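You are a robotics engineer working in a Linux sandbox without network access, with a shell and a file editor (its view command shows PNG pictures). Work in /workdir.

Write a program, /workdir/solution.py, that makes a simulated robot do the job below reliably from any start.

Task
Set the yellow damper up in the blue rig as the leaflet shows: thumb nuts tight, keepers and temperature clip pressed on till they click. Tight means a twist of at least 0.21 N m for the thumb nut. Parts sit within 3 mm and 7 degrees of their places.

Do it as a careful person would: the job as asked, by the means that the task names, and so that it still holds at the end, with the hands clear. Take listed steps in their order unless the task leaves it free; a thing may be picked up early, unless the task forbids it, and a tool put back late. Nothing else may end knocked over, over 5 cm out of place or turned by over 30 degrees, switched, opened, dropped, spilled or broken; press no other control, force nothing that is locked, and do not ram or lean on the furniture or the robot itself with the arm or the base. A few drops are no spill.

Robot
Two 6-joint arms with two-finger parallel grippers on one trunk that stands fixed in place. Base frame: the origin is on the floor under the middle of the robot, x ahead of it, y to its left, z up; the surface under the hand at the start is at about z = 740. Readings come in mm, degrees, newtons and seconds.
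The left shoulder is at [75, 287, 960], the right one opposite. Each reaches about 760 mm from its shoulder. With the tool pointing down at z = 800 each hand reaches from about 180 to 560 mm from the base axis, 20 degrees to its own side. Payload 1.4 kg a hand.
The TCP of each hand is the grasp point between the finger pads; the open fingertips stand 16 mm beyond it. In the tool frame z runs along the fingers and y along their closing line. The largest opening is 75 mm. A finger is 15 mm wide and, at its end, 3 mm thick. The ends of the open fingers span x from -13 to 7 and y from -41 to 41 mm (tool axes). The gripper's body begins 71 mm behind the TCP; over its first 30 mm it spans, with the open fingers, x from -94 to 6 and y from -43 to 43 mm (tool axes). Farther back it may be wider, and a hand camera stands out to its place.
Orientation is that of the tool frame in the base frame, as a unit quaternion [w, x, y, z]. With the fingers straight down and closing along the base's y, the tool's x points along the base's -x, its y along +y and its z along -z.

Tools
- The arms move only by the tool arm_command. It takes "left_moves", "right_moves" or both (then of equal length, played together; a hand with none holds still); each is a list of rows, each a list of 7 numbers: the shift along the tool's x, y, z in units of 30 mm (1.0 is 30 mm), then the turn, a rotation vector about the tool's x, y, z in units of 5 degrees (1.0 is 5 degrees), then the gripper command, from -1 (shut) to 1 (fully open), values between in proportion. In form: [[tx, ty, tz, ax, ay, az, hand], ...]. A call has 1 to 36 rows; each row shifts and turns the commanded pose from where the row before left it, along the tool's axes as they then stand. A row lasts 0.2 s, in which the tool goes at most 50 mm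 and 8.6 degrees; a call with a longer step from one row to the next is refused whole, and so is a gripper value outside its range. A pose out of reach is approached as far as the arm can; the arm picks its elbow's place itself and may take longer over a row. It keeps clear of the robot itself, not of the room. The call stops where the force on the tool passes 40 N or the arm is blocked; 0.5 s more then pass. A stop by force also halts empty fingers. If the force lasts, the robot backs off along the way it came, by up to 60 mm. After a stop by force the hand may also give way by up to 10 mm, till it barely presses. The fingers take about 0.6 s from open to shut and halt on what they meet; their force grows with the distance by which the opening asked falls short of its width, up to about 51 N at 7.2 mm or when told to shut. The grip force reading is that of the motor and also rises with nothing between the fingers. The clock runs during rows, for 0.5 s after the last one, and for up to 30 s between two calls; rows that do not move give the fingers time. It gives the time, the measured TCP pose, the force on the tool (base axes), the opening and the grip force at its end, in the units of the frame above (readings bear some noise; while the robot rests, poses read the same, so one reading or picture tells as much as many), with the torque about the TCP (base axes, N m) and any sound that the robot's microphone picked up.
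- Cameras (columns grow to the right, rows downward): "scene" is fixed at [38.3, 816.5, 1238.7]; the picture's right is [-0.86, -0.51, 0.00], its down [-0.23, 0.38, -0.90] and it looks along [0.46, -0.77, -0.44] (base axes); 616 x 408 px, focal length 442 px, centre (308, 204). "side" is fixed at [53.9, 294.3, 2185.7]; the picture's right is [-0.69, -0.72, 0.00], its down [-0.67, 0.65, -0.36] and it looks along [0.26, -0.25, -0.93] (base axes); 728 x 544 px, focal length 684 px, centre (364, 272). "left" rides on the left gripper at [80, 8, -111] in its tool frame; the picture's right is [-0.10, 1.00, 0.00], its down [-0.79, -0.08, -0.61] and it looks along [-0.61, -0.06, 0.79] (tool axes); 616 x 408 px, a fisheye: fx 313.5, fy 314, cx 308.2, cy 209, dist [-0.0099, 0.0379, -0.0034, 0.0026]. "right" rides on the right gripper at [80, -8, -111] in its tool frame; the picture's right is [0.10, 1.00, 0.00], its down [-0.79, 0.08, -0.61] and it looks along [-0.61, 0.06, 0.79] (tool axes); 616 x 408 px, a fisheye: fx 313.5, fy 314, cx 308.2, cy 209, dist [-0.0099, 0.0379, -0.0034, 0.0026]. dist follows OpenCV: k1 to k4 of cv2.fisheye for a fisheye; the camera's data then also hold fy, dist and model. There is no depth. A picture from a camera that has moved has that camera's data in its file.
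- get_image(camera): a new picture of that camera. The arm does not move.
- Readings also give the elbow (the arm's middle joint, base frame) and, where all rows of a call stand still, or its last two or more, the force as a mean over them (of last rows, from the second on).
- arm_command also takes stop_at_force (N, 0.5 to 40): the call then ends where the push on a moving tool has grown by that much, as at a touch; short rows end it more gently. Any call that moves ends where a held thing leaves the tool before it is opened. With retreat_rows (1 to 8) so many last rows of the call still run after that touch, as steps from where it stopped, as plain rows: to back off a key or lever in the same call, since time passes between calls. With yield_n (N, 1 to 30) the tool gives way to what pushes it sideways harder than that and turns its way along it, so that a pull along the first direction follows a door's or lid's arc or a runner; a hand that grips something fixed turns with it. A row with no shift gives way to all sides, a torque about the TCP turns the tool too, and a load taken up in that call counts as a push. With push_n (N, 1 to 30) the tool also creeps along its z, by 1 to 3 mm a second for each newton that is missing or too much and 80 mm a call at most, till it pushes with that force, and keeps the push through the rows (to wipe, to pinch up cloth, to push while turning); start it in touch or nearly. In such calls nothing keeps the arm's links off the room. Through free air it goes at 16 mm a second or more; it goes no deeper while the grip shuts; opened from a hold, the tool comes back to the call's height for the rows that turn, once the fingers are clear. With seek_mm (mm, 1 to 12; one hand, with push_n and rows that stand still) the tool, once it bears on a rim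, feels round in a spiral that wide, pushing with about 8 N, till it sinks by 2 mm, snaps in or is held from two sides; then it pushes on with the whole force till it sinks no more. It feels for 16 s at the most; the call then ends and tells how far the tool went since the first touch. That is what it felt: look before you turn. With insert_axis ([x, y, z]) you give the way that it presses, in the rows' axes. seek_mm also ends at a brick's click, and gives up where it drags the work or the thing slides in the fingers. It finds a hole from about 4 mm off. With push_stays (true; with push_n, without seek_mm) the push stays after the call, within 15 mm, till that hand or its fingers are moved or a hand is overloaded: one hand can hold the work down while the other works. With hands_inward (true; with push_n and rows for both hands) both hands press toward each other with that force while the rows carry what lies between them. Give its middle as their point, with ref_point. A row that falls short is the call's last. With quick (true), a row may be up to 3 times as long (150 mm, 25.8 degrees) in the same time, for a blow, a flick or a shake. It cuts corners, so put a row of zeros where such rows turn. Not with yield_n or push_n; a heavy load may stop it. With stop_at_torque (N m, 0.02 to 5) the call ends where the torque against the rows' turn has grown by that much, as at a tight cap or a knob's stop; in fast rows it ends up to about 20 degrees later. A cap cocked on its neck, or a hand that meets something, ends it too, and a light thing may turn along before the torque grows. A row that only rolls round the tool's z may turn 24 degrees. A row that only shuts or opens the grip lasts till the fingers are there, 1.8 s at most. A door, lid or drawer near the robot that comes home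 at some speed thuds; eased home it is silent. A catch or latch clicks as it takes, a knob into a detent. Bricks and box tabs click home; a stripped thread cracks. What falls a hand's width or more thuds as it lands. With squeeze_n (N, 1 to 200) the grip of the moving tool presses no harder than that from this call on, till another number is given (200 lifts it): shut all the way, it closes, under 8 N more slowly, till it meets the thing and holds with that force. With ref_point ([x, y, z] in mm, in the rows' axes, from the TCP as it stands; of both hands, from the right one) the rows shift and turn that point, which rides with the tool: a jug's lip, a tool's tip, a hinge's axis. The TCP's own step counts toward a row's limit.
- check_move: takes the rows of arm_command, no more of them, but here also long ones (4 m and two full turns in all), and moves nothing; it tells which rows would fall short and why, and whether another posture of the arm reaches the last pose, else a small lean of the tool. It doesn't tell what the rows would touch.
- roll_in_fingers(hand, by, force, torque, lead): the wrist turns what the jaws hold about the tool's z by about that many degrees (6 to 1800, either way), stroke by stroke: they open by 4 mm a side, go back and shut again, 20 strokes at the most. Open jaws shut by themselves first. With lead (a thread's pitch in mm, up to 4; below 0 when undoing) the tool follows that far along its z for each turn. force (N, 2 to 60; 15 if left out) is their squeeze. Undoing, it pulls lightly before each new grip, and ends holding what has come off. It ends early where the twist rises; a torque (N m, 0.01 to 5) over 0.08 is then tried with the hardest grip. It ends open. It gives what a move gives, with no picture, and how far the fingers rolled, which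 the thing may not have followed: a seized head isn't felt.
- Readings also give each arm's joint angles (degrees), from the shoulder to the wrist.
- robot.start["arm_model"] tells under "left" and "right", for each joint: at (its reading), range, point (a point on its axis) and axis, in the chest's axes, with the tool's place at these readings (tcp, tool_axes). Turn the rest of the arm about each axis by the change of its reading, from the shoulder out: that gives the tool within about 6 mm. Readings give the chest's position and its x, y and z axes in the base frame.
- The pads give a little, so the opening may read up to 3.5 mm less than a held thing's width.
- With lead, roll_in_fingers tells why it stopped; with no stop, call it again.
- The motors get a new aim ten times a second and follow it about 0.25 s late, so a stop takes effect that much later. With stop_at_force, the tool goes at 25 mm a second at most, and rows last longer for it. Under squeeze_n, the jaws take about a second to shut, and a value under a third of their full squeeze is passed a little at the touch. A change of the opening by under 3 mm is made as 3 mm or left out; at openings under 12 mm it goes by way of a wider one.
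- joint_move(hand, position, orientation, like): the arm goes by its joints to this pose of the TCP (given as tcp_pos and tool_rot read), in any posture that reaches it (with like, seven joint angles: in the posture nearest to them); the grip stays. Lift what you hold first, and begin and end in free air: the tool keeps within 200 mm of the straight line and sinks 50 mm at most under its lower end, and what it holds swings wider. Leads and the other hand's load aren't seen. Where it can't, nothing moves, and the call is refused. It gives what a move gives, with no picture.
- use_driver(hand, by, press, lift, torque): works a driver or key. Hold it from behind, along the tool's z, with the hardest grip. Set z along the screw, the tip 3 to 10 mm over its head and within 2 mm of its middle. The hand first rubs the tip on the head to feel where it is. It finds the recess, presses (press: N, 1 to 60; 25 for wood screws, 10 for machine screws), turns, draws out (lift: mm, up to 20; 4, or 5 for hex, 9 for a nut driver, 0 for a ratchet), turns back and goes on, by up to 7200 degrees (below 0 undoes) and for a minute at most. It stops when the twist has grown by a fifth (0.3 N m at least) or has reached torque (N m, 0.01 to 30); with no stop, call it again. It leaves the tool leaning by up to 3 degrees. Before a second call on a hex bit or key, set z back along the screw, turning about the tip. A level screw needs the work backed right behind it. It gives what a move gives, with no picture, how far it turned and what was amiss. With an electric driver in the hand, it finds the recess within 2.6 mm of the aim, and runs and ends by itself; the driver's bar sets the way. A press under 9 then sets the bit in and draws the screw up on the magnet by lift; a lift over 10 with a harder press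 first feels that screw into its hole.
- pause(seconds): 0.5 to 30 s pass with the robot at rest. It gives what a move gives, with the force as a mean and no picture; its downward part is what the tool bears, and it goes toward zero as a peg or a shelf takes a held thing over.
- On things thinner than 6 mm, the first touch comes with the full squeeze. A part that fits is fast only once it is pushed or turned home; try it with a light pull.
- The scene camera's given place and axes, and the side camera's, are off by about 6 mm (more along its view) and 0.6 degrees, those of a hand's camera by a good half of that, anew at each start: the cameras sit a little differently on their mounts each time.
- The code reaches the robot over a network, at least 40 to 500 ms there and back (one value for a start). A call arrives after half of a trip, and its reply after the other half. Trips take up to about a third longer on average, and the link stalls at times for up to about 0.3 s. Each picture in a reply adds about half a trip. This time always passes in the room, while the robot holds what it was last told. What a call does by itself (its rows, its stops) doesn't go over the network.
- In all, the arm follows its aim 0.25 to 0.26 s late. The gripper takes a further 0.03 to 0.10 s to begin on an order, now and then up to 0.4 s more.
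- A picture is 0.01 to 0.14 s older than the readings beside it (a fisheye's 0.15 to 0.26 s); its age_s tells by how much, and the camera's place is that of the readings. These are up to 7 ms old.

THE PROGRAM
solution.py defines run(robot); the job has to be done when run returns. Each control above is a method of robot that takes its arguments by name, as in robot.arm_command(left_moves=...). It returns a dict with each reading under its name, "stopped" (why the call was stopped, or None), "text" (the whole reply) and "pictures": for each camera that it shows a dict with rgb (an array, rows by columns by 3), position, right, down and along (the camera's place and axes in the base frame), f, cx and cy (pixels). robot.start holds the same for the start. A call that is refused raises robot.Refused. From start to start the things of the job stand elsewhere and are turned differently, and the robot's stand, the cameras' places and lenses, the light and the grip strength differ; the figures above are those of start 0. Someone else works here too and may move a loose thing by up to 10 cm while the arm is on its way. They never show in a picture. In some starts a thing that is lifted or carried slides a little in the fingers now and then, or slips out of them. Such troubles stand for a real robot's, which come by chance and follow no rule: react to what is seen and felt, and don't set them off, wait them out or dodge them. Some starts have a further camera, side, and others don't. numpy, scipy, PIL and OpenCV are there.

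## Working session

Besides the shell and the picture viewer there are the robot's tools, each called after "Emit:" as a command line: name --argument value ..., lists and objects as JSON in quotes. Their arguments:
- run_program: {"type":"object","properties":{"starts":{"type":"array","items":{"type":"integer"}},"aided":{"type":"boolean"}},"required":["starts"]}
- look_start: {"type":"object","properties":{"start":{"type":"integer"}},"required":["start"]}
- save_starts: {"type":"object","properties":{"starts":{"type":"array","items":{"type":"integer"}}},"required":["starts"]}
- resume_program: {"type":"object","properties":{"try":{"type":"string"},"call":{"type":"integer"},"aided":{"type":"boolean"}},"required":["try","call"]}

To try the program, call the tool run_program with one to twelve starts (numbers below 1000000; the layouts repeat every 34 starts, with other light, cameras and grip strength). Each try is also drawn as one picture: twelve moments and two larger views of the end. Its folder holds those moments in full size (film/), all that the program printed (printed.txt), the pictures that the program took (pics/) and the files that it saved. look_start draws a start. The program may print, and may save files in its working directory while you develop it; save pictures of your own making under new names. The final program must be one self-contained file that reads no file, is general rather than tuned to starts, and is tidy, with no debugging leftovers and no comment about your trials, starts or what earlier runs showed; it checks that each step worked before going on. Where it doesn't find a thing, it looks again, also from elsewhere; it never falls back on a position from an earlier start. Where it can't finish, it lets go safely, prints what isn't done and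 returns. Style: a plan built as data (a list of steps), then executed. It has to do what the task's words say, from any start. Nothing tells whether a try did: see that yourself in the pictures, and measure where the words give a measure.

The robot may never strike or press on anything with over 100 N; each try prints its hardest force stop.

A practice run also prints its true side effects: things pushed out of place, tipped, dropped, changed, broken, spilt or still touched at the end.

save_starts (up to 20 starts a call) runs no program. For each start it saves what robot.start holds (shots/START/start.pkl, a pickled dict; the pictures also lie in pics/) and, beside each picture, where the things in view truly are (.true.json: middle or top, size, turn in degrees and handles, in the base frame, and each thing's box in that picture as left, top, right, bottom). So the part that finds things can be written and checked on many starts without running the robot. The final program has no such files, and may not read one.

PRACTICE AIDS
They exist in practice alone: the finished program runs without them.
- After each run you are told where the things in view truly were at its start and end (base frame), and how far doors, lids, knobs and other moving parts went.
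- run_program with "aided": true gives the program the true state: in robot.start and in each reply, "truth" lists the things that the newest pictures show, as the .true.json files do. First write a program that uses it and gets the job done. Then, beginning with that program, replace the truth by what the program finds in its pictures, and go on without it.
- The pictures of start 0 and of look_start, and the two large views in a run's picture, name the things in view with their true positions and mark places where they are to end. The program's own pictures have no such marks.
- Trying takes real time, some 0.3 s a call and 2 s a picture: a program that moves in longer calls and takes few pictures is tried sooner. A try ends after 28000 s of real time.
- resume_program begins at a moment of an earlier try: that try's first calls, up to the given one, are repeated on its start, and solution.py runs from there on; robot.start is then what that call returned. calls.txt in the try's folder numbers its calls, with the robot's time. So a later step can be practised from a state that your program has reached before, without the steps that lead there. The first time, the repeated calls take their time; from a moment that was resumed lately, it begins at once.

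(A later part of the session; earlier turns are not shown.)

```bash
cd /workdir; ls; wc -l src/*; cat build.sh
```

```text
__pycache__
ba.py
ba2.py
bm.py
build.sh
c1.py
c1x.py
c2.py
c3.py
c4.py
c5.py
cl.sh
col.py
cr.py
crop.py
ct.py
cu.py
cz.py
cz2.py
d1.py
d2.py
d3.py
d4.py
dev.py
dv.py
e.py
e1.py
e10.py
e11.py
e12.py
e13.py
e14.py
e9.py
ed.py
ex.py
f1.py
g1.py
g2.py
g3.py
g4.py
g5.py
g6.py
g7.py
h1.py
hc.py
hr.py
id1.py
id2.py
k0.py
k1.py
kin.py
kp.py
l1.py
lg.sh
lib_cam.py
lp.py
m1.py
m2.py
mv.py
o1.py
off.py
opt_look.py
p1.py
p2.py
p3.py
p4.py
p5.py
p6.py
pics
pl.py
plot.py
r1.py
r2.py
r3.py
runs
s1.py
s2.py
s3.py
sh.py
shots
sol.py
solution.py
src
src_bak1
src_bak2
src_bak3
src_bak4
st.py
start0
t0.py
t1.py
t2.py
t3.py
t4.py
t5.py
t9.py
t_conf.py
t_held.py
t_los.py
t_none.py
t_s0.py
t_w2.py
t_why.py
v
vw.py
    80 src/a_geom.py
   108 src/b_arm.py
   141 src/c_shape.py
    74 src/d_models.py
   191 src/d_parts.py
   158 src/e_view.py
   225 src/f_hand.py
   123 src/g_calibrate.py
   147 src/h_find.py
   229 src/i_plan.py
    51 src/j_steps.py
   156 src/k_bench.py
   426 src/l_fitter.py
    11 src/m_run.py
  2120 total
#!/bin/bash
cd /workdir; cat src/[a-y]_*.py > sol.py
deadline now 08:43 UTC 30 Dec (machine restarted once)
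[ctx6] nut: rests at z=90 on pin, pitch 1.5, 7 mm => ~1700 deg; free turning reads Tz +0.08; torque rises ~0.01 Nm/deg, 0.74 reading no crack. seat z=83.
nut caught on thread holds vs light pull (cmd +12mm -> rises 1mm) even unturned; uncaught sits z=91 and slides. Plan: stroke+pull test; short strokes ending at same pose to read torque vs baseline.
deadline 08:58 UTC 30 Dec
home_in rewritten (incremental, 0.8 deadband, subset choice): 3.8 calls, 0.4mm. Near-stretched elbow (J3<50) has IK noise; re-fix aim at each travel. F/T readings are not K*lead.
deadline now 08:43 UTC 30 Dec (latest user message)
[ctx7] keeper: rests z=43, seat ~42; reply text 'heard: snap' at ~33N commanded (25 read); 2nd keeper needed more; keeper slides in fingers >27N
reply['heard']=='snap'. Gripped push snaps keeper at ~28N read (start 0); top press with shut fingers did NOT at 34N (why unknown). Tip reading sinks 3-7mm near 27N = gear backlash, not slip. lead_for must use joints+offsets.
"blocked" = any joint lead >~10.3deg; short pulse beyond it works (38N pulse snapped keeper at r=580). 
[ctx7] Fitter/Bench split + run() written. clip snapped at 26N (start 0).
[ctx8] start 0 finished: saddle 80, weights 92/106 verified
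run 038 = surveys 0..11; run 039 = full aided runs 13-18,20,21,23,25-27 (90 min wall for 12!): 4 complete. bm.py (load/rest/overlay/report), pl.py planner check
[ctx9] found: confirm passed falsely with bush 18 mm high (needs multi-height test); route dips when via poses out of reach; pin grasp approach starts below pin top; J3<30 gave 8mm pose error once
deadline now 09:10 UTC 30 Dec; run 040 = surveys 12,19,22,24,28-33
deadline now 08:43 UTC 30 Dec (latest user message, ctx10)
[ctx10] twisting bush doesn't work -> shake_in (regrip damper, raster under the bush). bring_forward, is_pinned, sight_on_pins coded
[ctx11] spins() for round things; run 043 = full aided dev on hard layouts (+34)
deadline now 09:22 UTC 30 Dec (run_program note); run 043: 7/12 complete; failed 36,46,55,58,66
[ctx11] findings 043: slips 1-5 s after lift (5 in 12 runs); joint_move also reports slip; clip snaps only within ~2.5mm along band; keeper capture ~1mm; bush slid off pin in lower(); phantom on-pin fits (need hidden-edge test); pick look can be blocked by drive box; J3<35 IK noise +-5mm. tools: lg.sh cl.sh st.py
```

```bash
cd /workdir; cat src/l_fitter.py
```

```text
# ---------------------------------------------------------------- fitting the parts

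ATTEMPTS = 6
AWKWARD = 14.0  # the cost of a grasp that is better avoided
PUSHES = (18, 26, 34, 42, 50, 58)  # N
# Where a pin is felt for, in strides along the camera's line of sight, in which it judges worst, and across it.
HOPS = [(-0.4, 0), (-1.4, 0), (0.6, 0), (-0.7, -1), (-0.7, 1), (-2.4, 0), (-0.6, 0), (1.6, 0),
        (-1.8, -1), (-1.8, 1), (0.4, -1), (0.4, 1), (-3.3, 0)]
THREAD_PITCH, MOST_TURNING = 1.5, 2600
TIGHT = 0.42  # N m, twice what the task asks


@dataclass
class Grip:
    hand: Hand
    thing: Thing
    taken: np.ndarray  # the thing's pose in the tool frame when the fingers shut, or since it last slid
    width: float

    def __post_init__(self):
        self.held, self.origin = self.taken, self.thing.pose

    @property
    def pose(self):
        return self.hand.pose @ self.held

    @property
    def middle(self):
        return apply(self.held, self.thing.kind.shape.middle)

    @property
    def bearing(self):
        """The leads with which the arm takes up the thing's weight."""
        return -self.thing.kind.weight * leads_to_press(self.hand.side, self.hand.joints + self.hand.offsets, self.middle)

    @property
    def holds(self):
        return self.hand.opening == 0 and self.hand.width > max(self.width - 4, 2)

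    @property
    def grasps(self):
        return Grasps(self.thing.kind, [inverse(self.held)], [self.width], [0])

    def tool_for(self, pose):
        return pose @ inverse(self.held)

    def check(self):
        if not self.holds:
            raise Setback("it slipped out of the fingers")
        self.thing.pose = self.pose


def tolerances(kind, sideways, upward):
    """How closely a part has to be brought to a pose, along and about the three axes."""
    extent = np.abs(kind.shape.points).max(0)
    spin = 3 if kind.symmetry == ROUND else np.clip(57 * sideways / extent[:2].max(), 0.25, 1)
    return np.r_[sideways, sideways, upward, np.clip(70 / extent[1::-1], 0.6, 1.5), spin]


class Fitter(Bench):
    def __init__(self, robot):
        super().__init__(robot)
        self.grip = self.doubtful = None
        self.shunned = []

    def carry_out(self, step):
        """Does a step, starting it anew after each setback. Returns whether it is done."""
        self.shunned = []
        self.listen()
        for _ in range(ATTEMPTS):
            try:
                self.put_right(step)
                self.bring_forward(step)
                self.fit(step)
                return True
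            except Setback as setback:
                print(f"{step.label}: {setback}")
                note("SETBACK", str(setback))
        return False

    def listen(self):
        for hand in self.hands:
            hand.heard = ""

    @property
    def clicked(self):
        return any(sound in hand.heard for hand in self.hands for sound in ("snap", "click"))

    def bring_forward(self, step):
        """Moves the parts beside the rig that this step would put out of the hands' reach."""
        for thing in list(self.loose):
            if thing.kind.holds and thing.kind is not step.kind and RIG.distance(thing.pose[:3, 3]) < 160:
                later = self.terrain(thing, extra=[(step.kind.shape, step.goal)])
                cost = pick_cost(self.hands, thing, later)
                if cost > AWKWARD and cost > pick_cost(self.hands, thing, self.terrain(thing)) + 2:
                    transfer = plan_transfer(self.hands, thing, step_for(thing.kind), self.terrain(thing), self.shunned, True)
                    note("bring forward", thing.kind.name, thing.pose[:3, 3], cost, transfer and transfer.target[:3, 3])
                    if transfer:
                        self.set_down(self.take_hold(thing, transfer), transfer.target)

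    def fit(self, step):
        thing, transfer = self.choose(step)
        while not transfer.final:
            self.set_down(self.take_hold(thing, transfer), transfer.target)
            thing, transfer = self.choose(step)
        on_pins = step.carries(thing)
        grip = self.take_hold(thing, transfer)
        goal = shifted(grip.pose, (step.seat[2] - grip.pose[2, 3]) * Z)
        if not on_pins or step.finish == "screw" and not self.catches_thread(grip, transfer.stroke):
            goal = self.thread_on(grip, step, transfer)
        {"rest": self.lower, "click": self.press_home, "screw": self.screw_down}[step.finish](grip, step, goal, transfer)
        self.let_go(grip)
        if step.kind is BUSH and thing.pose[2, 3] > step.seat[2] + 12:
            self.shake_in(thing)
        self.confirm(thing, step, self.goal_on_bases(step, transfer.target), grip.hand)

    def choose(self, step):
        """The part for a step, the leftmost first as the steps go from left to right, and how to move it."""
        if not any(thing.kind is step.kind for thing in self.loose):
            self.search(TOP)
        things = [thing for thing in self.loose if thing.kind is step.kind]
        for thing in sorted(things, key=lambda thing: (not step.carries(thing), -thing.pose[1, 3])):
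            transfer = plan_transfer(self.hands, thing, step, self.terrain(thing), self.shunned)
            if transfer:
                note("==", step.label, transfer.hand.name, transfer.cost, transfer.width, transfer.final, transfer.stroke, "pitch",
                     -np.degrees(np.arcsin((thing.pose @ transfer.grasp)[2, 0])), "at", apply(transfer.grasp, FINGER_END), thing.pose[:3, 3])
                return thing, transfer
        raise Setback("no hand can take it" if things else "it is nowhere to be seen")

    def put_right(self, step):
        """After a setback: frees the hand, and finds the part again."""
        grip = self.grip
        if grip and grip.holds and grip.thing in self.loose:
            grip.hand.relax()
            held = Thing(grip.thing.kind, grip.pose)
            if not (step.carries(held, 5) or step.carries(held) and (self.clicked or self.is_pinned(grip))):
                self.put_aside(grip)
        if self.grip:
            self.let_go(grip)
        if self.doubtful and self.doubtful not in self.placed:
            self.find_again(self.doubtful, step)
        self.doubtful = None

    def find_again(self, thing, step):
        place = thing.pose[:3, 3]
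        if thing in self.loose:
            self.loose.remove(thing)
        if thing.kind is step.kind and norm(place[:2] - step.seat[:2]) < 25:
            thing = Thing(thing.kind, self.goal_on_bases(step, step.goal))
            if self.sight_on_pins(self.inspect_on_rig(self.nearest_hand(place), thing), thing, step):
                self.loose.append(thing)
                return
        self.search(place[:2, None] + (-150, 150))
        if thing.kind in self.missing():
            self.search(TOP)

    def take_hold(self, thing, transfer):
        hand, kind = transfer.hand, thing.kind
        hand.opening = min(transfer.width + 2 * GAP, FULL_OPENING)
        line, clear = approach(thing, transfer)
        over = hand.within_reach(shifted(thing.pose @ transfer.grasp, (clear + 16) * line))
        self.travel(hand, over)
        view, self.doubtful = hand.look(), thing
        if view.hidden(apply(thing.pose, kind.shape.points), self.bodies(thing), 1.5).mean() > 0.5:
            view = [view, *self.inspect(hand, thing.middle)][-1]
            self.travel(hand, over)
        near, wide = covariance((0.8, 0.8, 0.6, 0, 0, thing.spin)), covariance((5, 5, 0.6, 0, 0, 4 * thing.spin))
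        fit = surest_fit([view], thing, thing.pose[:3, 3], near, wide, self.bodies(thing))
        seen = nudged(thing.pose, fit.step)
        note("pick look", view, [(kind.shape, seen)], fit)
        if fit.support < kind.plainly or thing.apart(seen) > 8:
            if fit.support > 0.5:
                thing.pose, self.doubtful = seen, None
            raise Setback("it isn't where it was")
        tool = seen @ transfer.grasp
        self.shunned.append((hand, tool))
        self.grip = grip = Grip(hand, thing, inverse(transfer.grasp), transfer.width)
        for far, tolerance in ((clear, (1.2, 1.2, 4, 2, 2, 1.5)), (0, (1.2, 1.2, 1.3, 1.5, 1.5, 1.5))):
            hand.slide(shifted(tool, far * line), hold=1)
            hand.home_in(shifted(tool, far * line), FINGER_END, tolerance)
        hand.set_grip(0, 1)
        note("shut", hand.width, transfer.width, difference(hand.pose @ frame(FINGER_END), tool @ frame(FINGER_END)))
        if abs(hand.width + 1 - transfer.width) > 3.5:
            hand.set_grip(min(transfer.width + 2 * GAP, FULL_OPENING), 2)
            raise Setback("the fingers didn't shut on it as they should")
        pinch = inverse(hand.pose) @ tool @ frame(FINGER_END)
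        squared = np.r_[-pinch[1, 3] * Y, np.degrees(np.cross(pinch[:3, 1], Y))]
        grip.held = grip.taken = nudged(inverse(hand.pose) @ seen, squared, pinch[:3, 3])
        grip.width = hand.width
        return grip

    def carry(self, grip, pose):
        """Lifts the held thing and takes it to a pose."""
        grip.hand.slide(grip.hand.within_reach(shifted(grip.hand.pose, 30 * Z)), 6, lead=grip.bearing)
        grip.check()
        self.travel(grip.hand, grip.hand.within_reach(grip.tool_for(pose)), grip)

    def set_down(self, grip, pose):
        self.carry(grip, shifted(pose, 20 * Z))
        self.sight_held(grip.hand.look(), grip)
        self.dip_onto(grip, pose, 3, 1.0)
        self.let_go(grip)
        grip.thing.pose, self.doubtful = frame((*grip.thing.pose[:2, 3], pose[2, 3]), pose[:3, :3]), None

    def put_aside(self, grip):
        """Sets the held thing down on the table wherever that is easiest."""
        terrain, grasps = self.terrain(grip.thing), grip.grasps
        places = [grip.origin, *resting_places(grip.thing, terrain, [grip.origin[:3, 3]])]
        costs = np.array([grasp_costs(grip.hand, grasps, place, terrain)[:, 0] for place in places])
        place, turned = np.unravel_index(costs.argmin(), costs.shape)
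        self.set_down(grip, places[place] @ grasps.poses[turned, 0] @ grip.held)

    def let_go(self, grip):
        hand = grip.hand
        hand.relax()
        grip.thing.pose, self.grip = grip.pose, None
        hand.set_grip(min(grip.width + 2 * GAP + 1, FULL_OPENING), 2)
        hand.slide(shifted(hand.pose, 30 * Z), 6)

    def sight_held(self, view, grip):
        """Finds how the thing sits in the fingers. Returns whether it has slid."""
        grip.check()
        tool, thing = grip.hand.pose, Thing(grip.thing.kind, grip.hand.pose @ grip.taken)
        about = apply(tool, FINGER_END)
        near, wide = covariance((0.8, 0.5, 0.8, 0.5, 1.5, 0.5), tool), covariance((4, 0.5, 4, 1, 8, 1), tool)
        fit = surest_fit([view], thing, about, near, wide)
        grip.held = inverse(tool) @ nudged(thing.pose, fit.step, about)
        note("held", view, [(thing.kind.shape, grip.pose)], fit)
        slid = norm(fit.step[:3]) > 3 or norm(fit.step[3:]) > 5
        if slid:
            grip.taken = grip.held
        return slid

    def sight_base(self, view, rig, base):
        """Finds how far a placed part has shifted within its play."""
        others = [(shape, rig @ pose) for shape, pose in self.bodies(base)[1:]]
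        pose = rig @ base.pose
        fit = fit_edges([view], [(base.kind.shape, pose)], pose[:3, 3], (1, 0.5, 0, 0, 0, 1), others, (4, 2, 2))
        if fit.support > 0.3:
            base.pose = inverse(rig) @ nudged(pose, fit.step)
        note("base", view, [(base.kind.shape, rig @ base.pose)], fit)

    def goal_on_bases(self, step, target):
        """The target, moved along with the parts that carry it."""
        bases = [thing for thing in self.placed if thing.kind in step.bases]
        if not bases:
            return target
        seats = np.array([step_for(base.kind).seat for base in bases])
        shifts = (np.array([base.pose[:3, 3] for base in bases]) - seats) * (1, 1, 0)
        spin = np.degrees(np.polyfit(seats[:, 1], -shifts[:, 0], 1)[0]) if len(bases) > 1 else 0
        return nudged(target, np.r_[shifts.mean(0), 0, 0, spin])

    def sight_goal(self, grip, step, target):
        """From one picture: where the held thing has to go, as the arm's readings have it."""
        view = grip.hand.look()
        if self.sight_held(view, grip):
            grasps = Grasps(step.kind, [inverse(step.goal) @ grip.tool_for(target)], [grip.width], [0])
            if np.isinf(goal_costs(grip.hand, grasps, step, self.terrain(grip.thing))[0][0, 0]):
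                raise Setback("it has slid too far in the fingers")
        rig = self.sight_rig(view)
        for base in self.placed:
            if base.kind in step.bases:
                self.sight_base(view, rig, base)
        return rig @ self.goal_on_bases(step, target)

    def hover(self, grip, pose, sideways, upward):
        tool = grip.tool_for(pose)
        grip.hand.slide(tool, hold=1)
        grip.hand.home_in(tool, grip.held[:3, 3], tolerances(grip.thing.kind, sideways, upward))

    def dip_onto(self, grip, pose, depth, sideways=0.45):
        """From just above, lowers the held thing through a pose. Returns how far below it it got."""
        hand, point = grip.hand, grip.held[:3, 3]
        line = hand.dip_line(point)[0]
        self.hover(grip, shifted(pose, -3.5 * line), 1.0, 2)
        hand.home_in(grip.tool_for(shifted(pose, (pose[2, 3] - max(grip.pose[2, 3], pose[2, 3] + 1.5)) * line)), point,
                     tolerances(grip.thing.kind, sideways, 1.5))
        before = difference(grip.pose, pose)
        sunk = pose[2, 3] - hand.dip(point, pose[2, 3] - depth)
        note("dip", before[:3] + before[2] * line, before[2:], "->", difference(grip.pose, pose)[:3], hand.force)
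        return sunk

    def thread_on(self, grip, step, transfer):
        """Starts a held thing on its pins. Returns its goal, as the arm's readings have it."""
        hand, target, lift = grip.hand, transfer.target, step.entry - step.seat[2]
        self.carry(grip, shifted(target, (lift + 20) * Z))
        self.hover(grip, shifted(self.sight_goal(grip, step, target), (lift + 6) * Z), 1.5, 3)
        for hop in HOPS:
            goal = self.sight_goal(grip, step, target)
            sight = (grip.pose - hand.pose @ hand.mount)[:3, 3] * (1, 1, 0)
            goal = shifted(goal, step.stride * (hop[0] * sight + hop[1] * np.cross(Z, sight)) / norm(sight))
            self.listen()
            sunk = self.dip_onto(grip, shifted(goal, lift * Z), 8)
            entered = sunk > 4 and norm((grip.pose - goal)[:2, 3]) < step.play + 1.2
            if self.catches_thread(grip, transfer.stroke) if step.finish == "screw" else entered or self.clicked:
                return goal
            hand.slide(shifted(hand.pose, (goal[2, 3] + lift + 7 - grip.pose[2, 3]) * Z))
        raise Setback("it wouldn't go on")

    def lower(self, grip, step, goal, transfer):
        """Slides a thing down its pins. The damper and the clip have so much play that they are set down by sight."""
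        high = grip.pose[2, 3] - goal[2, 3]
        if step.kind is DAMPER and high > 6 or step.kind is CLIP and not self.clicked:
            self.hover(grip, shifted(goal, 6 * Z), 1, 2)
            self.dip_onto(grip, self.sight_goal(grip, step, transfer.target), 2)
        elif high > 4 or step.finish == "rest":
            grip.hand.slide(grip.tool_for(shifted(goal, (step.drop - 2) * Z)), 4, 2, touching=True)
        note("down", difference(grip.pose, goal), grip.hand.force)
        if norm((grip.pose - goal)[:2, 3]) > 8:
            raise Setback("it has gone beside its pin")

    def shake_in(self, bush):
        """Moves the damper's eye to and fro under a bush that has stopped on its rim, for the bush to drop in."""
        damper, step = next(thing for thing in self.placed if thing.kind is DAMPER), step_for(DAMPER)
        transfer = plan_transfer(self.hands, damper, step, self.terrain(damper), self.shunned)
        if not transfer:
            raise Setback("no hand can take the damper")
        note("shake", transfer.hand.name, transfer.cost, apply(transfer.grasp, FINGER_END))
        grip = self.take_hold(damper, transfer)
        hand, goal = grip.hand, self.sight_goal(grip, step, step.goal)
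        goal = shifted(goal, (grip.pose[2, 3] - goal[2, 3]) * Z)
        pivot = max(apply(goal, DAMPER.eyes), key=lambda eye: norm(eye - bush.pose[:3, 3]))
        poses = [nudged(goal, np.array([0, 2.5 * np.sin(phase), 0, 0, 0, 1.1 * np.sin(9 * phase)]), pivot)
                 for phase in np.linspace(0, 2 * np.pi, 2 * MOST_ROWS)]
        path = hand.joints_for(np.array([hand.pose] + [grip.tool_for(pose) for pose in poses]))
        note("before", difference(grip.pose, goal))
        hand.follow(path[1:] + hand.joints - path[0], touching=True, lead=0.7 * grip.bearing)
        note("shaken", difference(grip.pose, goal), hand.force)
        self.let_go(grip)
        damper.pose, self.doubtful = self.goal_on_bases(step, step.goal), bush

    def press_home(self, grip, step, goal, transfer):
        """Presses a thing on, harder each time, till it clicks."""
        self.lower(grip, step, goal, transfer)
        hand, joints = grip.hand, grip.hand.joints
        for force in PUSHES:
            hand.push(joints, force, grip.held[:3, 3])
            note("push", force, hand.heard, difference(grip.pose, goal), hand.force)
            if self.clicked:
                return
            grip.check()
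        raise Setback("it didn't click")

    def is_pinned(self, grip):
        """Tries by a light push sideways whether the held thing is on a pin."""
        hand, tool, before = grip.hand, grip.hand.pose, grip.pose
        hand.slide(shifted(tool, (0, 11, 1.5)), hold=2, touching=True)
        moved = grip.pose[1, 3] - before[1, 3]
        note("pushed sideways", difference(grip.pose, before))
        hand.slide(shifted(tool, (moved > 5) * 2 * Z), hold=1, touching=True)
        return moved < 5

    def catches_thread(self, grip, stroke):
        """Gives a nut a first turn on its pin. Returns whether it has caught."""
        hand, centre = grip.hand, grip.pose[:3, 3]
        lead = 3 * leads_to_press(hand.side, hand.joints + hand.offsets, grip.held[:3, 3])
        hand.wheel(hand.pose, centre, 0, -min(stroke, 45), touching=True, lead=lead, may_stop=True, stop_at_torque=TIGHT)
        return self.is_pinned(grip)

    def screw_down(self, grip, step, goal, transfer):
        """Turns a nut that has caught its thread, stroke by stroke, till two strokes running stop at the twist."""
        hand, stroke, turned, stops = grip.hand, transfer.stroke, 0, 0
        first = min(grip.pose[2, 3], step.entry - 1) - step.seat[2]
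        while turned < MOST_TURNING:
            left = max(first - THREAD_PITCH * turned / 360, 0)
            nut = shifted(goal, left * Z)
            tool, centre = grip.tool_for(nut), nut[:3, 3]
            hand.relax()
            hand.set_grip(grip.width + 2 * GAP, 1)
            hand.wheel(tool, centre, wrap(yaw_of(grip.pose) - yaw_of(nut)), 0, hold=2)
            hand.set_grip(0, 1)
            grip.check()
            stopped = hand.wheel(tool, centre, 0, -stroke, 7.5 if left > 1 else 2.5 if stops else 4, touching=True,
                                 may_stop=True, stop_at_torque=TIGHT)
            angle = abs(wrap(yaw_of(nut) - yaw_of(grip.pose)))
            turned += angle
            stops = stops + 1 if stopped and "torque" in stopped else 0
            note("stroke", angle, stopped, turned, hand.torque, grip.pose[:3, 3] - centre, hand.heard)
            if stops > 1 and angle < 30:
                return
        raise Setback("it doesn't get tight")

    def inspect_on_rig(self, hand, thing):
        """Two views of a thing on the rig: from two sides, or of the two ends of a long one."""
        return [self.set_right(view) for eye in thing.eyes for view in self.inspect(hand, eye + 15 * Z, 2 // len(thing.eyes))]

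    def sight_on_pins(self, views, thing, step):
        """Fits a thing at each height from its seat to the top of its pins. Returns whether it is there."""
        spin = 0 if thing.kind.symmetry == ROUND else 1.5
        near, others = covariance((0.7 + spin / 2, 0.7 + spin / 2, 1.5, 0.5, 0.5, spin)), self.bodies(thing)
        tries = [Thing(thing.kind, shifted(thing.pose, z * Z)) for z in np.arange(0, step.entry - step.seat[2] + 3, 3)]
        fits = [fit_edges(views, [one.body], one.pose[:3, 3], near, others, (6, 3, 2)) for one in tries]
        if spin:
            fits[0] = surest_fit(views, thing, thing.pose[:3, 3], near, covariance((4, 4, 1, 2, 3, 2)), others)
        best = np.argmax([fit.support + 0.03 * (fit is fits[0]) for fit in fits])
        thing.pose = nudged(tries[best].pose, fits[best].step)
        for view in views:
            note("after", view, [thing.body], fits[best], [round(fit.support, 2) for fit in fits])
        behind = fit_edges(views, others, thing.middle, (0.6, 0.6, 0.3, 0, 0, 0), (), (3, 2), thing.body)
        note("there", fits[best].support, behind.support, colour_share(views, thing, others))
        return fits[best].support > max(0.3, behind.support) and colour_share(views, thing, others) > 0.25

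    def confirm(self, thing, step, goal, hand):
        """Checks by sight that a thing sits in its place."""
        seats = apply(goal, thing.kind.eyes)
        for close_by in (norm((seats - apply(hand.pose, FINGER_END))[:, :2]).max() < 50, False):
            thing.pose = goal
            views = [self.set_right(hand.look())] if close_by else self.inspect_on_rig(hand, thing)
            there, off = self.sight_on_pins(views, thing, step), thing.eyes - seats
            if there and norm(off[:, :2]).max() < step.play and np.abs(off[:, 2]).max() < 2.8:
                thing.pose, self.doubtful = flat(*thing.pose[:2, 3], goal[2, 3], yaw_of(thing.pose)), None
                self.loose.remove(thing)
                self.placed.append(thing)
                return
        raise Setback("it doesn't sit in its place")

    def stand_down(self, step):
        """Lets go of anything still held, and takes the hands clear."""
        self.doubtful = None
        for _ in range(3):
            with contextlib.suppress(Setback):
                self.put_right(step)
                self.park()
                return
```

```bash
cd /workdir; cat src/k_bench.py src/h_find.py src/m_run.py src/j_steps.py
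```

```text
# ---------------------------------------------------------------- the bench: what is where, and how to get there

def note(*words):
    pass


def surest_fit(views, thing, about, near, wide, others=()):
    """Fits a thing to views within the near spread, unless a fit from farther off is clearly better.
    The spreads are covariances of the six-part step."""
    best = fit_edges(views, [thing.body], about, near, others, (6, 3, 2))
    variances, axes = np.linalg.eigh(wide[:3, :3])
    tries = [(np.zeros(3), wide, (14, 8, 4, 2, 2))]
    tries += [(way * np.sqrt(variances[axis]) * axes[:, axis], 4 * near, (6, 3, 2)) for axis in (1, 2) for way in (-0.9, 0.9)]
    bar = best.support + 0.08
    for shift, spread, reaches in tries:
        fit = fit_edges(views, [(thing.kind.shape, shifted(thing.pose, shift))], about + shift, spread, others, reaches)
        fit.step[:3] += shift
        if fit.support > bar:
            best, bar = fit, fit.support
    return best


class Bench:
    def __init__(self, robot):
        self.hands = [Hand(robot, name) for name in SIDES]
        self.loose, self.placed = [], []
        self.working = None
        self.chance = np.random.default_rng(0)

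    def bodies(self, *without):
        return [(RIG, frame())] + [thing.body for thing in self.loose + self.placed if thing not in without]

    def terrain(self, *without, extra=()):
        return Terrain([*self.bodies(*without), *extra, (PEDESTAL, self.hands[0].base)])

    def survey(self):
        """Looks all over the table, calibrates the arms on the rig, and finds the parts."""
        views = []
        for hand in self.hands:
            hand.fix_aim()
            hand.swing(lookout(hand.side, *PARKING))
        for hand in self.hands:
            for place in LOOKOUTS:
                hand.swing(lookout(hand.side, *place), 1)
                views.append(hand.look())
            hand.swing(lookout(hand.side, *PARKING))
        calibrate(self.hands, views)
        for hand in self.hands:
            hand.wood = wood_colour([view for view in views if view.hand is hand])
        self.take_stock(views, TOP)
        if self.missing():
            self.search(TOP)
        return views

    def take_stock(self, views, area):
        """Brings up to date what lies in an area that the views show."""
        for thing in list(self.loose):
            inside = np.all((area[:, 0] < thing.pose[:2, 3]) & (thing.pose[:2, 3] < area[:, 1]))
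            if inside and thing.kind is not LEAFLET:
                seen = Thing(thing.kind, thing.pose)
                fit = settle(closest_views(views, seen), seen, self.bodies(thing), (4, 2, 2), 1.5)
                if fit.count > 20 and fit.support < 0.8 * thing.kind.plainly:
                    self.loose.remove(thing)
        self.loose += find_things(views, [kind for kind in self.missing() if kind is not WASHER], self.bodies(), area)
        for stand, y in itertools.product([thing for thing in self.loose if thing.kind is STAND], (-30, 30)):
            washer = Thing(WASHER, stand.pose @ flat(0, y, 19))
            if WASHER in self.missing() and all(thing.apart(washer.pose) > 10 for thing in self.loose if thing.kind is WASHER):
                fit = settle(closest_views(views, washer), washer, self.bodies(stand), (4, 2, 2), 1)
                note("washer", fit.support, fit.count, fit.step)
                self.loose += [washer] * (fit.support > WASHER.plainly)
        self.loose += find_things(views, [kind for kind in self.missing() if kind is WASHER], self.bodies(), area)
        note("missing", [kind.name for kind in self.missing()])

    def missing(self):
        kinds = list(TO_FIND)
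        for thing in self.loose + self.placed:
            kinds.remove(thing.kind)
        return kinds

    def search(self, area, fallen=None):
        """Looks over an area from new places, and takes stock of it. fallen: the kind of a part that may have fallen."""
        area, views = np.clip(area, TOP[:, :1], TOP[:, 1:]), []
        counts = np.maximum(np.ptp(area, axis=1) // 170, 2).astype(int)
        xs, ys = (np.linspace(*span, 2 * count + 1)[1::2] for span, count in zip(area, counts))
        for column, y in enumerate(ys):
            for x in xs[::(-1) ** column]:
                point = np.array([x, y, 10]) + (20, 20, 0) * self.chance.uniform(-1, 1, 3)
                views += self.inspect(self.nearest_hand(point), point, distance=230)
        if views and fallen:
            self.loose += self.find_fallen(views, fallen, area)
        elif views:
            self.take_stock(views, area)

    def find_fallen(self, views, kind, area):
        """Looks closely at what may be a fallen part. Returns it in a list, if it is one."""
        for guess in find_things(views, [kind] * 3, self.bodies(), area, True):
            near = guess.middle[:2, None] + np.array([-30, 30]) * kind.shape.reach / 15
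            views = self.inspect(self.nearest_hand(guess.middle), guess.middle, 3, 140 + kind.shape.reach)
            note("closer", guess.middle, tilt_of(guess.pose), views)
            views = [self.set_right(view) for view in views]
            for thing in find_things(views, [kind], self.bodies(), near, True) if views else ():
                note("found", thing.middle, tilt_of(thing.pose), colour_share(views, thing, self.bodies()))
                if colour_share(views, thing, self.bodies()) > 0.4:
                    return [thing]
        return []

    def nearest_hand(self, point):
        return min(self.hands, key=lambda hand: norm(apply(hand.base, shoulder(hand.side)) - point) - 40 * (hand is self.working))

    def travel(self, hand, pose, grip=None):
        """Goes over everything to a pose, with what the hand holds."""
        if self.working is not hand:
            self.park()
        self.working = hand
        points = [finger_points(hand.opening, 0), HOUSING]
        if grip:
            points.append(apply(grip.held, skin_of(grip.thing.kind.shape, 8.0)))
        hand.fix_aim(anew=True)
        path = route(hand, pose, np.vstack(points), self.terrain(grip and grip.thing))
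        hand.follow(path, 1, lead=hand.leads_to_bear(path, grip.thing.kind.weight, grip.middle) if grip else 0)
        if np.abs(hand.joints - path[-1]).max() > 8:
            hand.lose_aim()
            raise Setback("the arm didn't get where it was sent")

    def park(self):
        """Takes the working hand out of the way."""
        if self.working:
            self.travel(self.working, self.working.pose_at(lookout(self.working.side, *PARKING)))
            self.working = None

    def inspect(self, hand, point, count=1, distance=170.0):
        """Views of a point from above, from different sides."""
        views, tools = [], viewpoints(hand, point, self.terrain(), distance)
        sights = (tools @ hand.mount)[:, :3, 3] - point
        sights /= norm(sights)[:, None]
        costs = 12 * (1 - sights[:, 2]) + norm(hand.joints_for(tools) - hand.joints) / 60 + self.chance.random(len(tools))
        for _ in range(count if len(tools) else 0):
            best = costs.argmin()
            self.travel(hand, tools[best])
            views.append(hand.look())
            costs += 60 * np.maximum(sights @ sights[best] - 0.85, 0)
        return views

    def sight_rig(self, view):
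        """How the rig is seen to be shifted from where the arm's readings have it."""
        eye = view.pose[:3, 3]
        fit = fit_edges([view], [(RIG, frame())], eye, (0.8, 0.8, 0.8, 0.25, 0.25, 0.25), self.bodies()[1:], (5, 3, 2))
        note("rig", view, [(RIG, nudged(frame(), fit.step, eye))], fit)
        return nudged(frame(), fit.step, eye)

    def set_right(self, view):
        """Corrects a view's pose by the rig that it shows."""
        view.pose = inverse(self.sight_rig(view)) @ view.pose
        return view


# ---------------------------------------------------------------- finding things on the table

# Redness and yellowness of each colour, and their spreads, with the wood scaled to WOOD.
WOOD = np.array([200, 170, 135], np.float32)
COLOURS = {"wood": (0.18, 0.29, 0.07, 0.075), "grey": (-0.01, -0.07, 0.08, 0.10),
           "teal": (-0.40, -0.32, 0.13, 0.13), "red": (0.78, 0.52, 0.2, 0.2),
           "yellow": (0.18, 0.62, 0.10, 0.16), "purple": (0.17, -0.55, 0.12, 0.15),
           "green": (-0.55, 0.18, 0.22, 0.2), "blue": (-0.45, -0.95, 0.2, 0.22)}
TOP = np.array([[-285.0, 260.0], [-580.0, 580.0]])  # the part of the table where things can be
BEHIND_LEAFLET = Shape().box((0, 300), (-212, 212), (0, 30))
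CELL = 2.0


def cells(area, z, cell=CELL):
    return np.stack(np.meshgrid(np.arange(*area[0], cell), np.arange(*area[1], cell), z, indexing="ij"), -1)[:, :, 0]


def wood_colour(views):
    points = cells(TOP - ((0, 120), (0, 0)), 0.0, 20).reshape(-1, 3)
    points = points[RIG.distance(points) > 20]
    near = [points[view.sees(points) & (norm(points - view.pose[:3, 3]) < 450)] for view in views]
    return np.median(np.vstack([sample(view.rgb, view.project(own)[None])[0]
                                for view, own in zip(views, near) if len(own)]), 0).astype(np.float32)


def sort_colours(view):
    """For each pixel the index of its colour."""
    if view.labels is None:
        red, green, blue = cv2.split(cv2.GaussianBlur(view.rgb, (0, 0), 0.7) * (WOOD / view.hand.wood))
        light = (red + green + blue) / 3 + 4
        redness, yellowness = (red - green) / light, ((red + green) / 2 - blue) / light
        view.labels = np.argmin([((redness - r) / dr) ** 2 + ((yellowness - y) / dy) ** 2 + np.float32(2 * np.log(dr * dy))
                                 for r, y, dr, dy in COLOURS.values()], 0).astype(np.uint8)
    return view.labels


def colour_share(views, thing, others):
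    """How much of a thing has its own colours in the views."""
    labels = []
    for view in views:
        points = view.unhidden(apply(thing.pose, skin_of(thing.kind.shape, 2.0)), others)
        if len(points):
            labels.extend(sample(sort_colours(view), view.project(points)[None], cv2.INTER_NEAREST)[0])
    return np.isin(labels, [list(COLOURS).index(colour) for colour in thing.kind.colours]).sum() / max(len(labels), 1)


class ColourMap:
    """The share of each colour that the views show at the cells of one level over the table or the rig's plate."""

    def __init__(self, views, area, floor, level):
        self.points, self.floor = cells(area, floor + level), floor
        votes = np.zeros((len(COLOURS),) + self.points.shape[:2], np.float32)
        rows, columns = np.indices(votes.shape[1:])
        for view in views:
            pixels, toward = view.project(self.points), view.pose[:3, 3] - self.points
            weight = (300 ** 2 * toward[..., 2] / norm(toward) ** 3) ** 2 * sample(view.free, pixels, cv2.INTER_NEAREST)
            weight *= np.where(sample(view.rgb, pixels).max(-1) > 245, 0.1, 1)  # glare has no colour
            votes[sample(sort_colours(view), pixels, cv2.INTER_NEAREST), rows, columns] += weight
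        self.shares = dict(zip(COLOURS, votes / (votes.sum(0) + 1e-3)))
        self.open = np.float32((RIG.distance(cells(area, floor - 1.0)) < 0) | (floor == 0))

    def blank(self, shape, pose, margin):
        """Rules out the cells on and about a body that is known."""
        near = norm(self.points[..., :2] - pose[:2, 3]) < shape.reach + margin
        local = apply(inverse(pose), self.points[near])
        gaps = np.min([shape.distance(local + (self.floor + z - self.points[0, 0, 2]) * pose[2, :3]) for z in (2, 10, 18)], 0)
        self.open[near] *= gaps > margin

    def matches(self, kind, rest, count):
        """The likeliest poses of a kind, as (score, pose), the best first."""
        share = sum(self.shares[colour] for colour in kind.colours) * self.open
        corners = apply(rest, kind.shape.points)[:, :2]
        centred = shifted(rest, np.r_[-(corners.min(0) + corners.max(0)) / 2, self.floor])
        half = CELL * np.ceil(norm(np.ptp(corners, axis=0)) / 2 / CELL + 5)
        gaps = kind.shape.distance(apply(inverse(centred), cells([(-half, half + 1)] * 2, self.points[0, 0, 2])))
        core, halo = gaps < 0, (gaps > 2) & (gaps < 9)
        template = (core / core.sum() - halo / halo.sum()).astype(np.float32)
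        period = kind.period(rest)
        yaws = np.linspace(0, period, int(period / min(15, 500 / half)), endpoint=False)
        scores = np.array([cv2.filter2D(share, -1, cv2.warpAffine(
            template, cv2.getRotationMatrix2D((half / CELL,) * 2, yaw, 1), template.shape),
            borderType=cv2.BORDER_REPLICATE) for yaw in yaws])
        found = []
        while len(found) < count and scores.max() > 0.25:
            index, row, column = np.unravel_index(scores.argmax(), scores.shape)
            found.append((scores.max(), flat(*self.points[row, column, :2], 0, yaws[index]) @ centred))
            alike = np.abs(wrap(yaws - yaws[index], period)) < 45
            scores[alike, max(row - 8, 0):row + 9, max(column - 8, 0):column + 9] = 0
        return found


def closest_views(views, thing, count=4):
    points = apply(thing.pose, thing.kind.shape.points[::4])
    merits = [view.sees(points).mean() / np.mean(norm(points - view.pose[:3, 3])) for view in views]
    return [views[index] for index in np.argsort(merits)[::-1][:count] if merits[index] > 0]


def settle(views, thing, others=(), reaches=(8, 4, 2, 2), spread=6.0):
    """Fits a thing that lies on a level top to the views; returns the fit."""
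    fit = fit_edges(views, [thing.body], thing.pose[:3, 3], spread * np.array([1, 1, 0, 0, 0, thing.spin]), others, reaches)
    thing.pose = nudged(thing.pose, fit.step)
    return fit


def settle_any_way_round(views, thing, others):
    """Fits a thing in each of the poses in which its outline is about the same; returns the best support."""
    points = thing.kind.shape.points
    middle, best = frame((points.min(0) + points.max(0)) / 2), (0.0, thing.pose)
    for move in (frame(), *thing.kind.lookalikes):
        turned = Thing(thing.kind, thing.pose @ middle @ move @ inverse(middle))
        settle(views, turned, others, (12, 6))
        best = max(best, (settle(views, turned, others, spread=3).support, turned.pose), key=lambda pair: pair[0])
    support, thing.pose = best
    return support


def find_things(views, wanted, known, area, fallen=False):
    """Finds things of the wanted kinds (one entry for each thing) that lie on the table beside the known bodies.
    fallen: they may have tumbled over, or lie on the rig's plate."""
    floors = (0.0, PLATE_TOP)[:1 + fallen]
    maps = {key: ColourMap(views, area, *key) for key in itertools.product(floors, {kind.level for kind in wanted})}
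    found, missing = [], list(wanted)

    def rule_out(shape, pose):
        for colour_map in maps.values():
            colour_map.blank(BEHIND_LEAFLET if shape is LEAFLET.shape else shape, pose, 0 if shape is RIG else 3)

    others = list(known)
    for body in others:
        rule_out(*body)
    for least_support in (0.45, 0.38, 0.3):
        for kind in list(dict.fromkeys(missing)):
            candidates = []
            for floor, rest in itertools.product(floors, kind.rests + kind.tumbles * fallen):
                for score, pose in maps[floor, kind.level].matches(kind, rest, missing.count(kind) + 4):
                    thing = Thing(kind, pose)
                    support = settle_any_way_round(closest_views(views, thing), thing, others)
                    if fallen: note("candidate", kind.name, thing.middle, tilt_of(thing.pose), yaw_of(thing.pose), float(score), support)
                    if support > least_support and score > 0.35:
                        candidates.append((support * np.sqrt(score), thing))
            for _, thing in sorted(candidates, key=lambda candidate: -candidate[0]):
                if kind in missing and not any(thing.overlaps(other) for other in found):
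                    found.append(thing), missing.remove(kind), others.append(thing.body)
                    rule_out(*thing.body)
    return found


def run(robot):
    fitter, to_do = Fitter(robot), list(STEPS)
    try:
        fitter.survey()
        while to_do and fitter.carry_out(to_do[0]):
            print("done:", to_do.pop(0).label)
    except (Setback, robot.Refused) as trouble:
        print("gave up:", trouble)
    fitter.stand_down((to_do or STEPS)[0])
    for step in to_do:
        print("NOT done:", step.label)
# ---------------------------------------------------------------- the plan

@dataclass(frozen=True, eq=False)
class Step:
    label: str
    kind: Kind
    seat: tuple        # where the part's origin ends on the rig
    entry: float       # the origin's height at which the part meets its pins
    bases: tuple = ()  # the parts that carry it, if the rig itself doesn't
    drop: float = 0.0  # how far over its seat it may be let go
    finish: str = "rest"  # or "click", or "screw"
    play: float = 3.0  # how far off its pins' middles it may lie
    stride: float = 2.0  # how far apart the places are at which its pins are felt for

    @property
    def goal(self):
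        return flat(*self.seat)

    def carries(self, thing, depth=-1):
        """Whether a thing is on this step's pins, by that depth at the least."""
        if thing.kind is not self.kind or tilt_of(thing.pose) > 12:
            return False
        off = thing.eyes - apply(self.goal, self.kind.eyes)
        return norm(off[:, :2]).max() < 8 and -4 < off[:, 2].min() and off[:, 2].max() < self.entry - self.seat[2] - depth


PINS = ((LOAD_CELL, (0, 147)), (CROSSHEAD, (0, -103)))
STUDS = (("left", (-66, 92)), ("right", (-66, -108)))
STEPS = [
    Step("load cell on its pad", LOAD_CELL, (0, 147, 20), 42, stride=1.3),
    Step("crosshead on the carriage", CROSSHEAD, (0, -103, 20), 42, stride=1.3),
    *(Step(f"spacer on the {base.name} pin", SPACER, (*pin, 40), 91, (base,), 2) for base, pin in PINS),
    Step("damper on both pins", DAMPER, (0, 22, 44), 83, (LOAD_CELL, CROSSHEAD), play=6.5),
    *(Step(f"bush in the eye on the {base.name} pin", BUSH, (*pin, 52.8), 91, (base,), 6) for base, pin in PINS),
    *(Step(f"washer on the {base.name} pin", WASHER, (*pin, 80), 91, (base,), 3) for base, pin in PINS),
    *(Step(f"thumb nut tight on the {base.name} pin", NUT, (*pin, 83), 91, (base,), 0, "screw") for base, pin in PINS),
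    Step("sensor on its studs", SENSOR, (-66, -8, 30), 45.5, stride=1.3),
    *(Step(f"keeper on the {name} stud", KEEPER, (*stud, 42), 50.5, (), 0, "click", stride=1.2) for name, stud in STUDS),
    Step("temperature clip on the green band", CLIP, (0, 87, 54), 72, (DAMPER,), 0, "click", stride=1.3),
    Step("saddle on its posts", SADDLE, (0, 27, 80), 101.5, stride=1.3),
    Step("first weight on the saddle", WEIGHT, (0, 27, 92), 125, (SADDLE,)),
    Step("second weight on the saddle", WEIGHT, (0, 27, 106), 125, (SADDLE,)),
]
TO_FIND = [LEAFLET, DAMPER, STAND, SENSOR, SADDLE, LOAD_CELL, CROSSHEAD, WEIGHT, WEIGHT, CLIP,
           NUT, NUT, SPACER, SPACER, BUSH, BUSH, KEEPER, KEEPER, WASHER, WASHER]


def step_for(kind):
    return next(step for step in STEPS if step.kind is kind)
```

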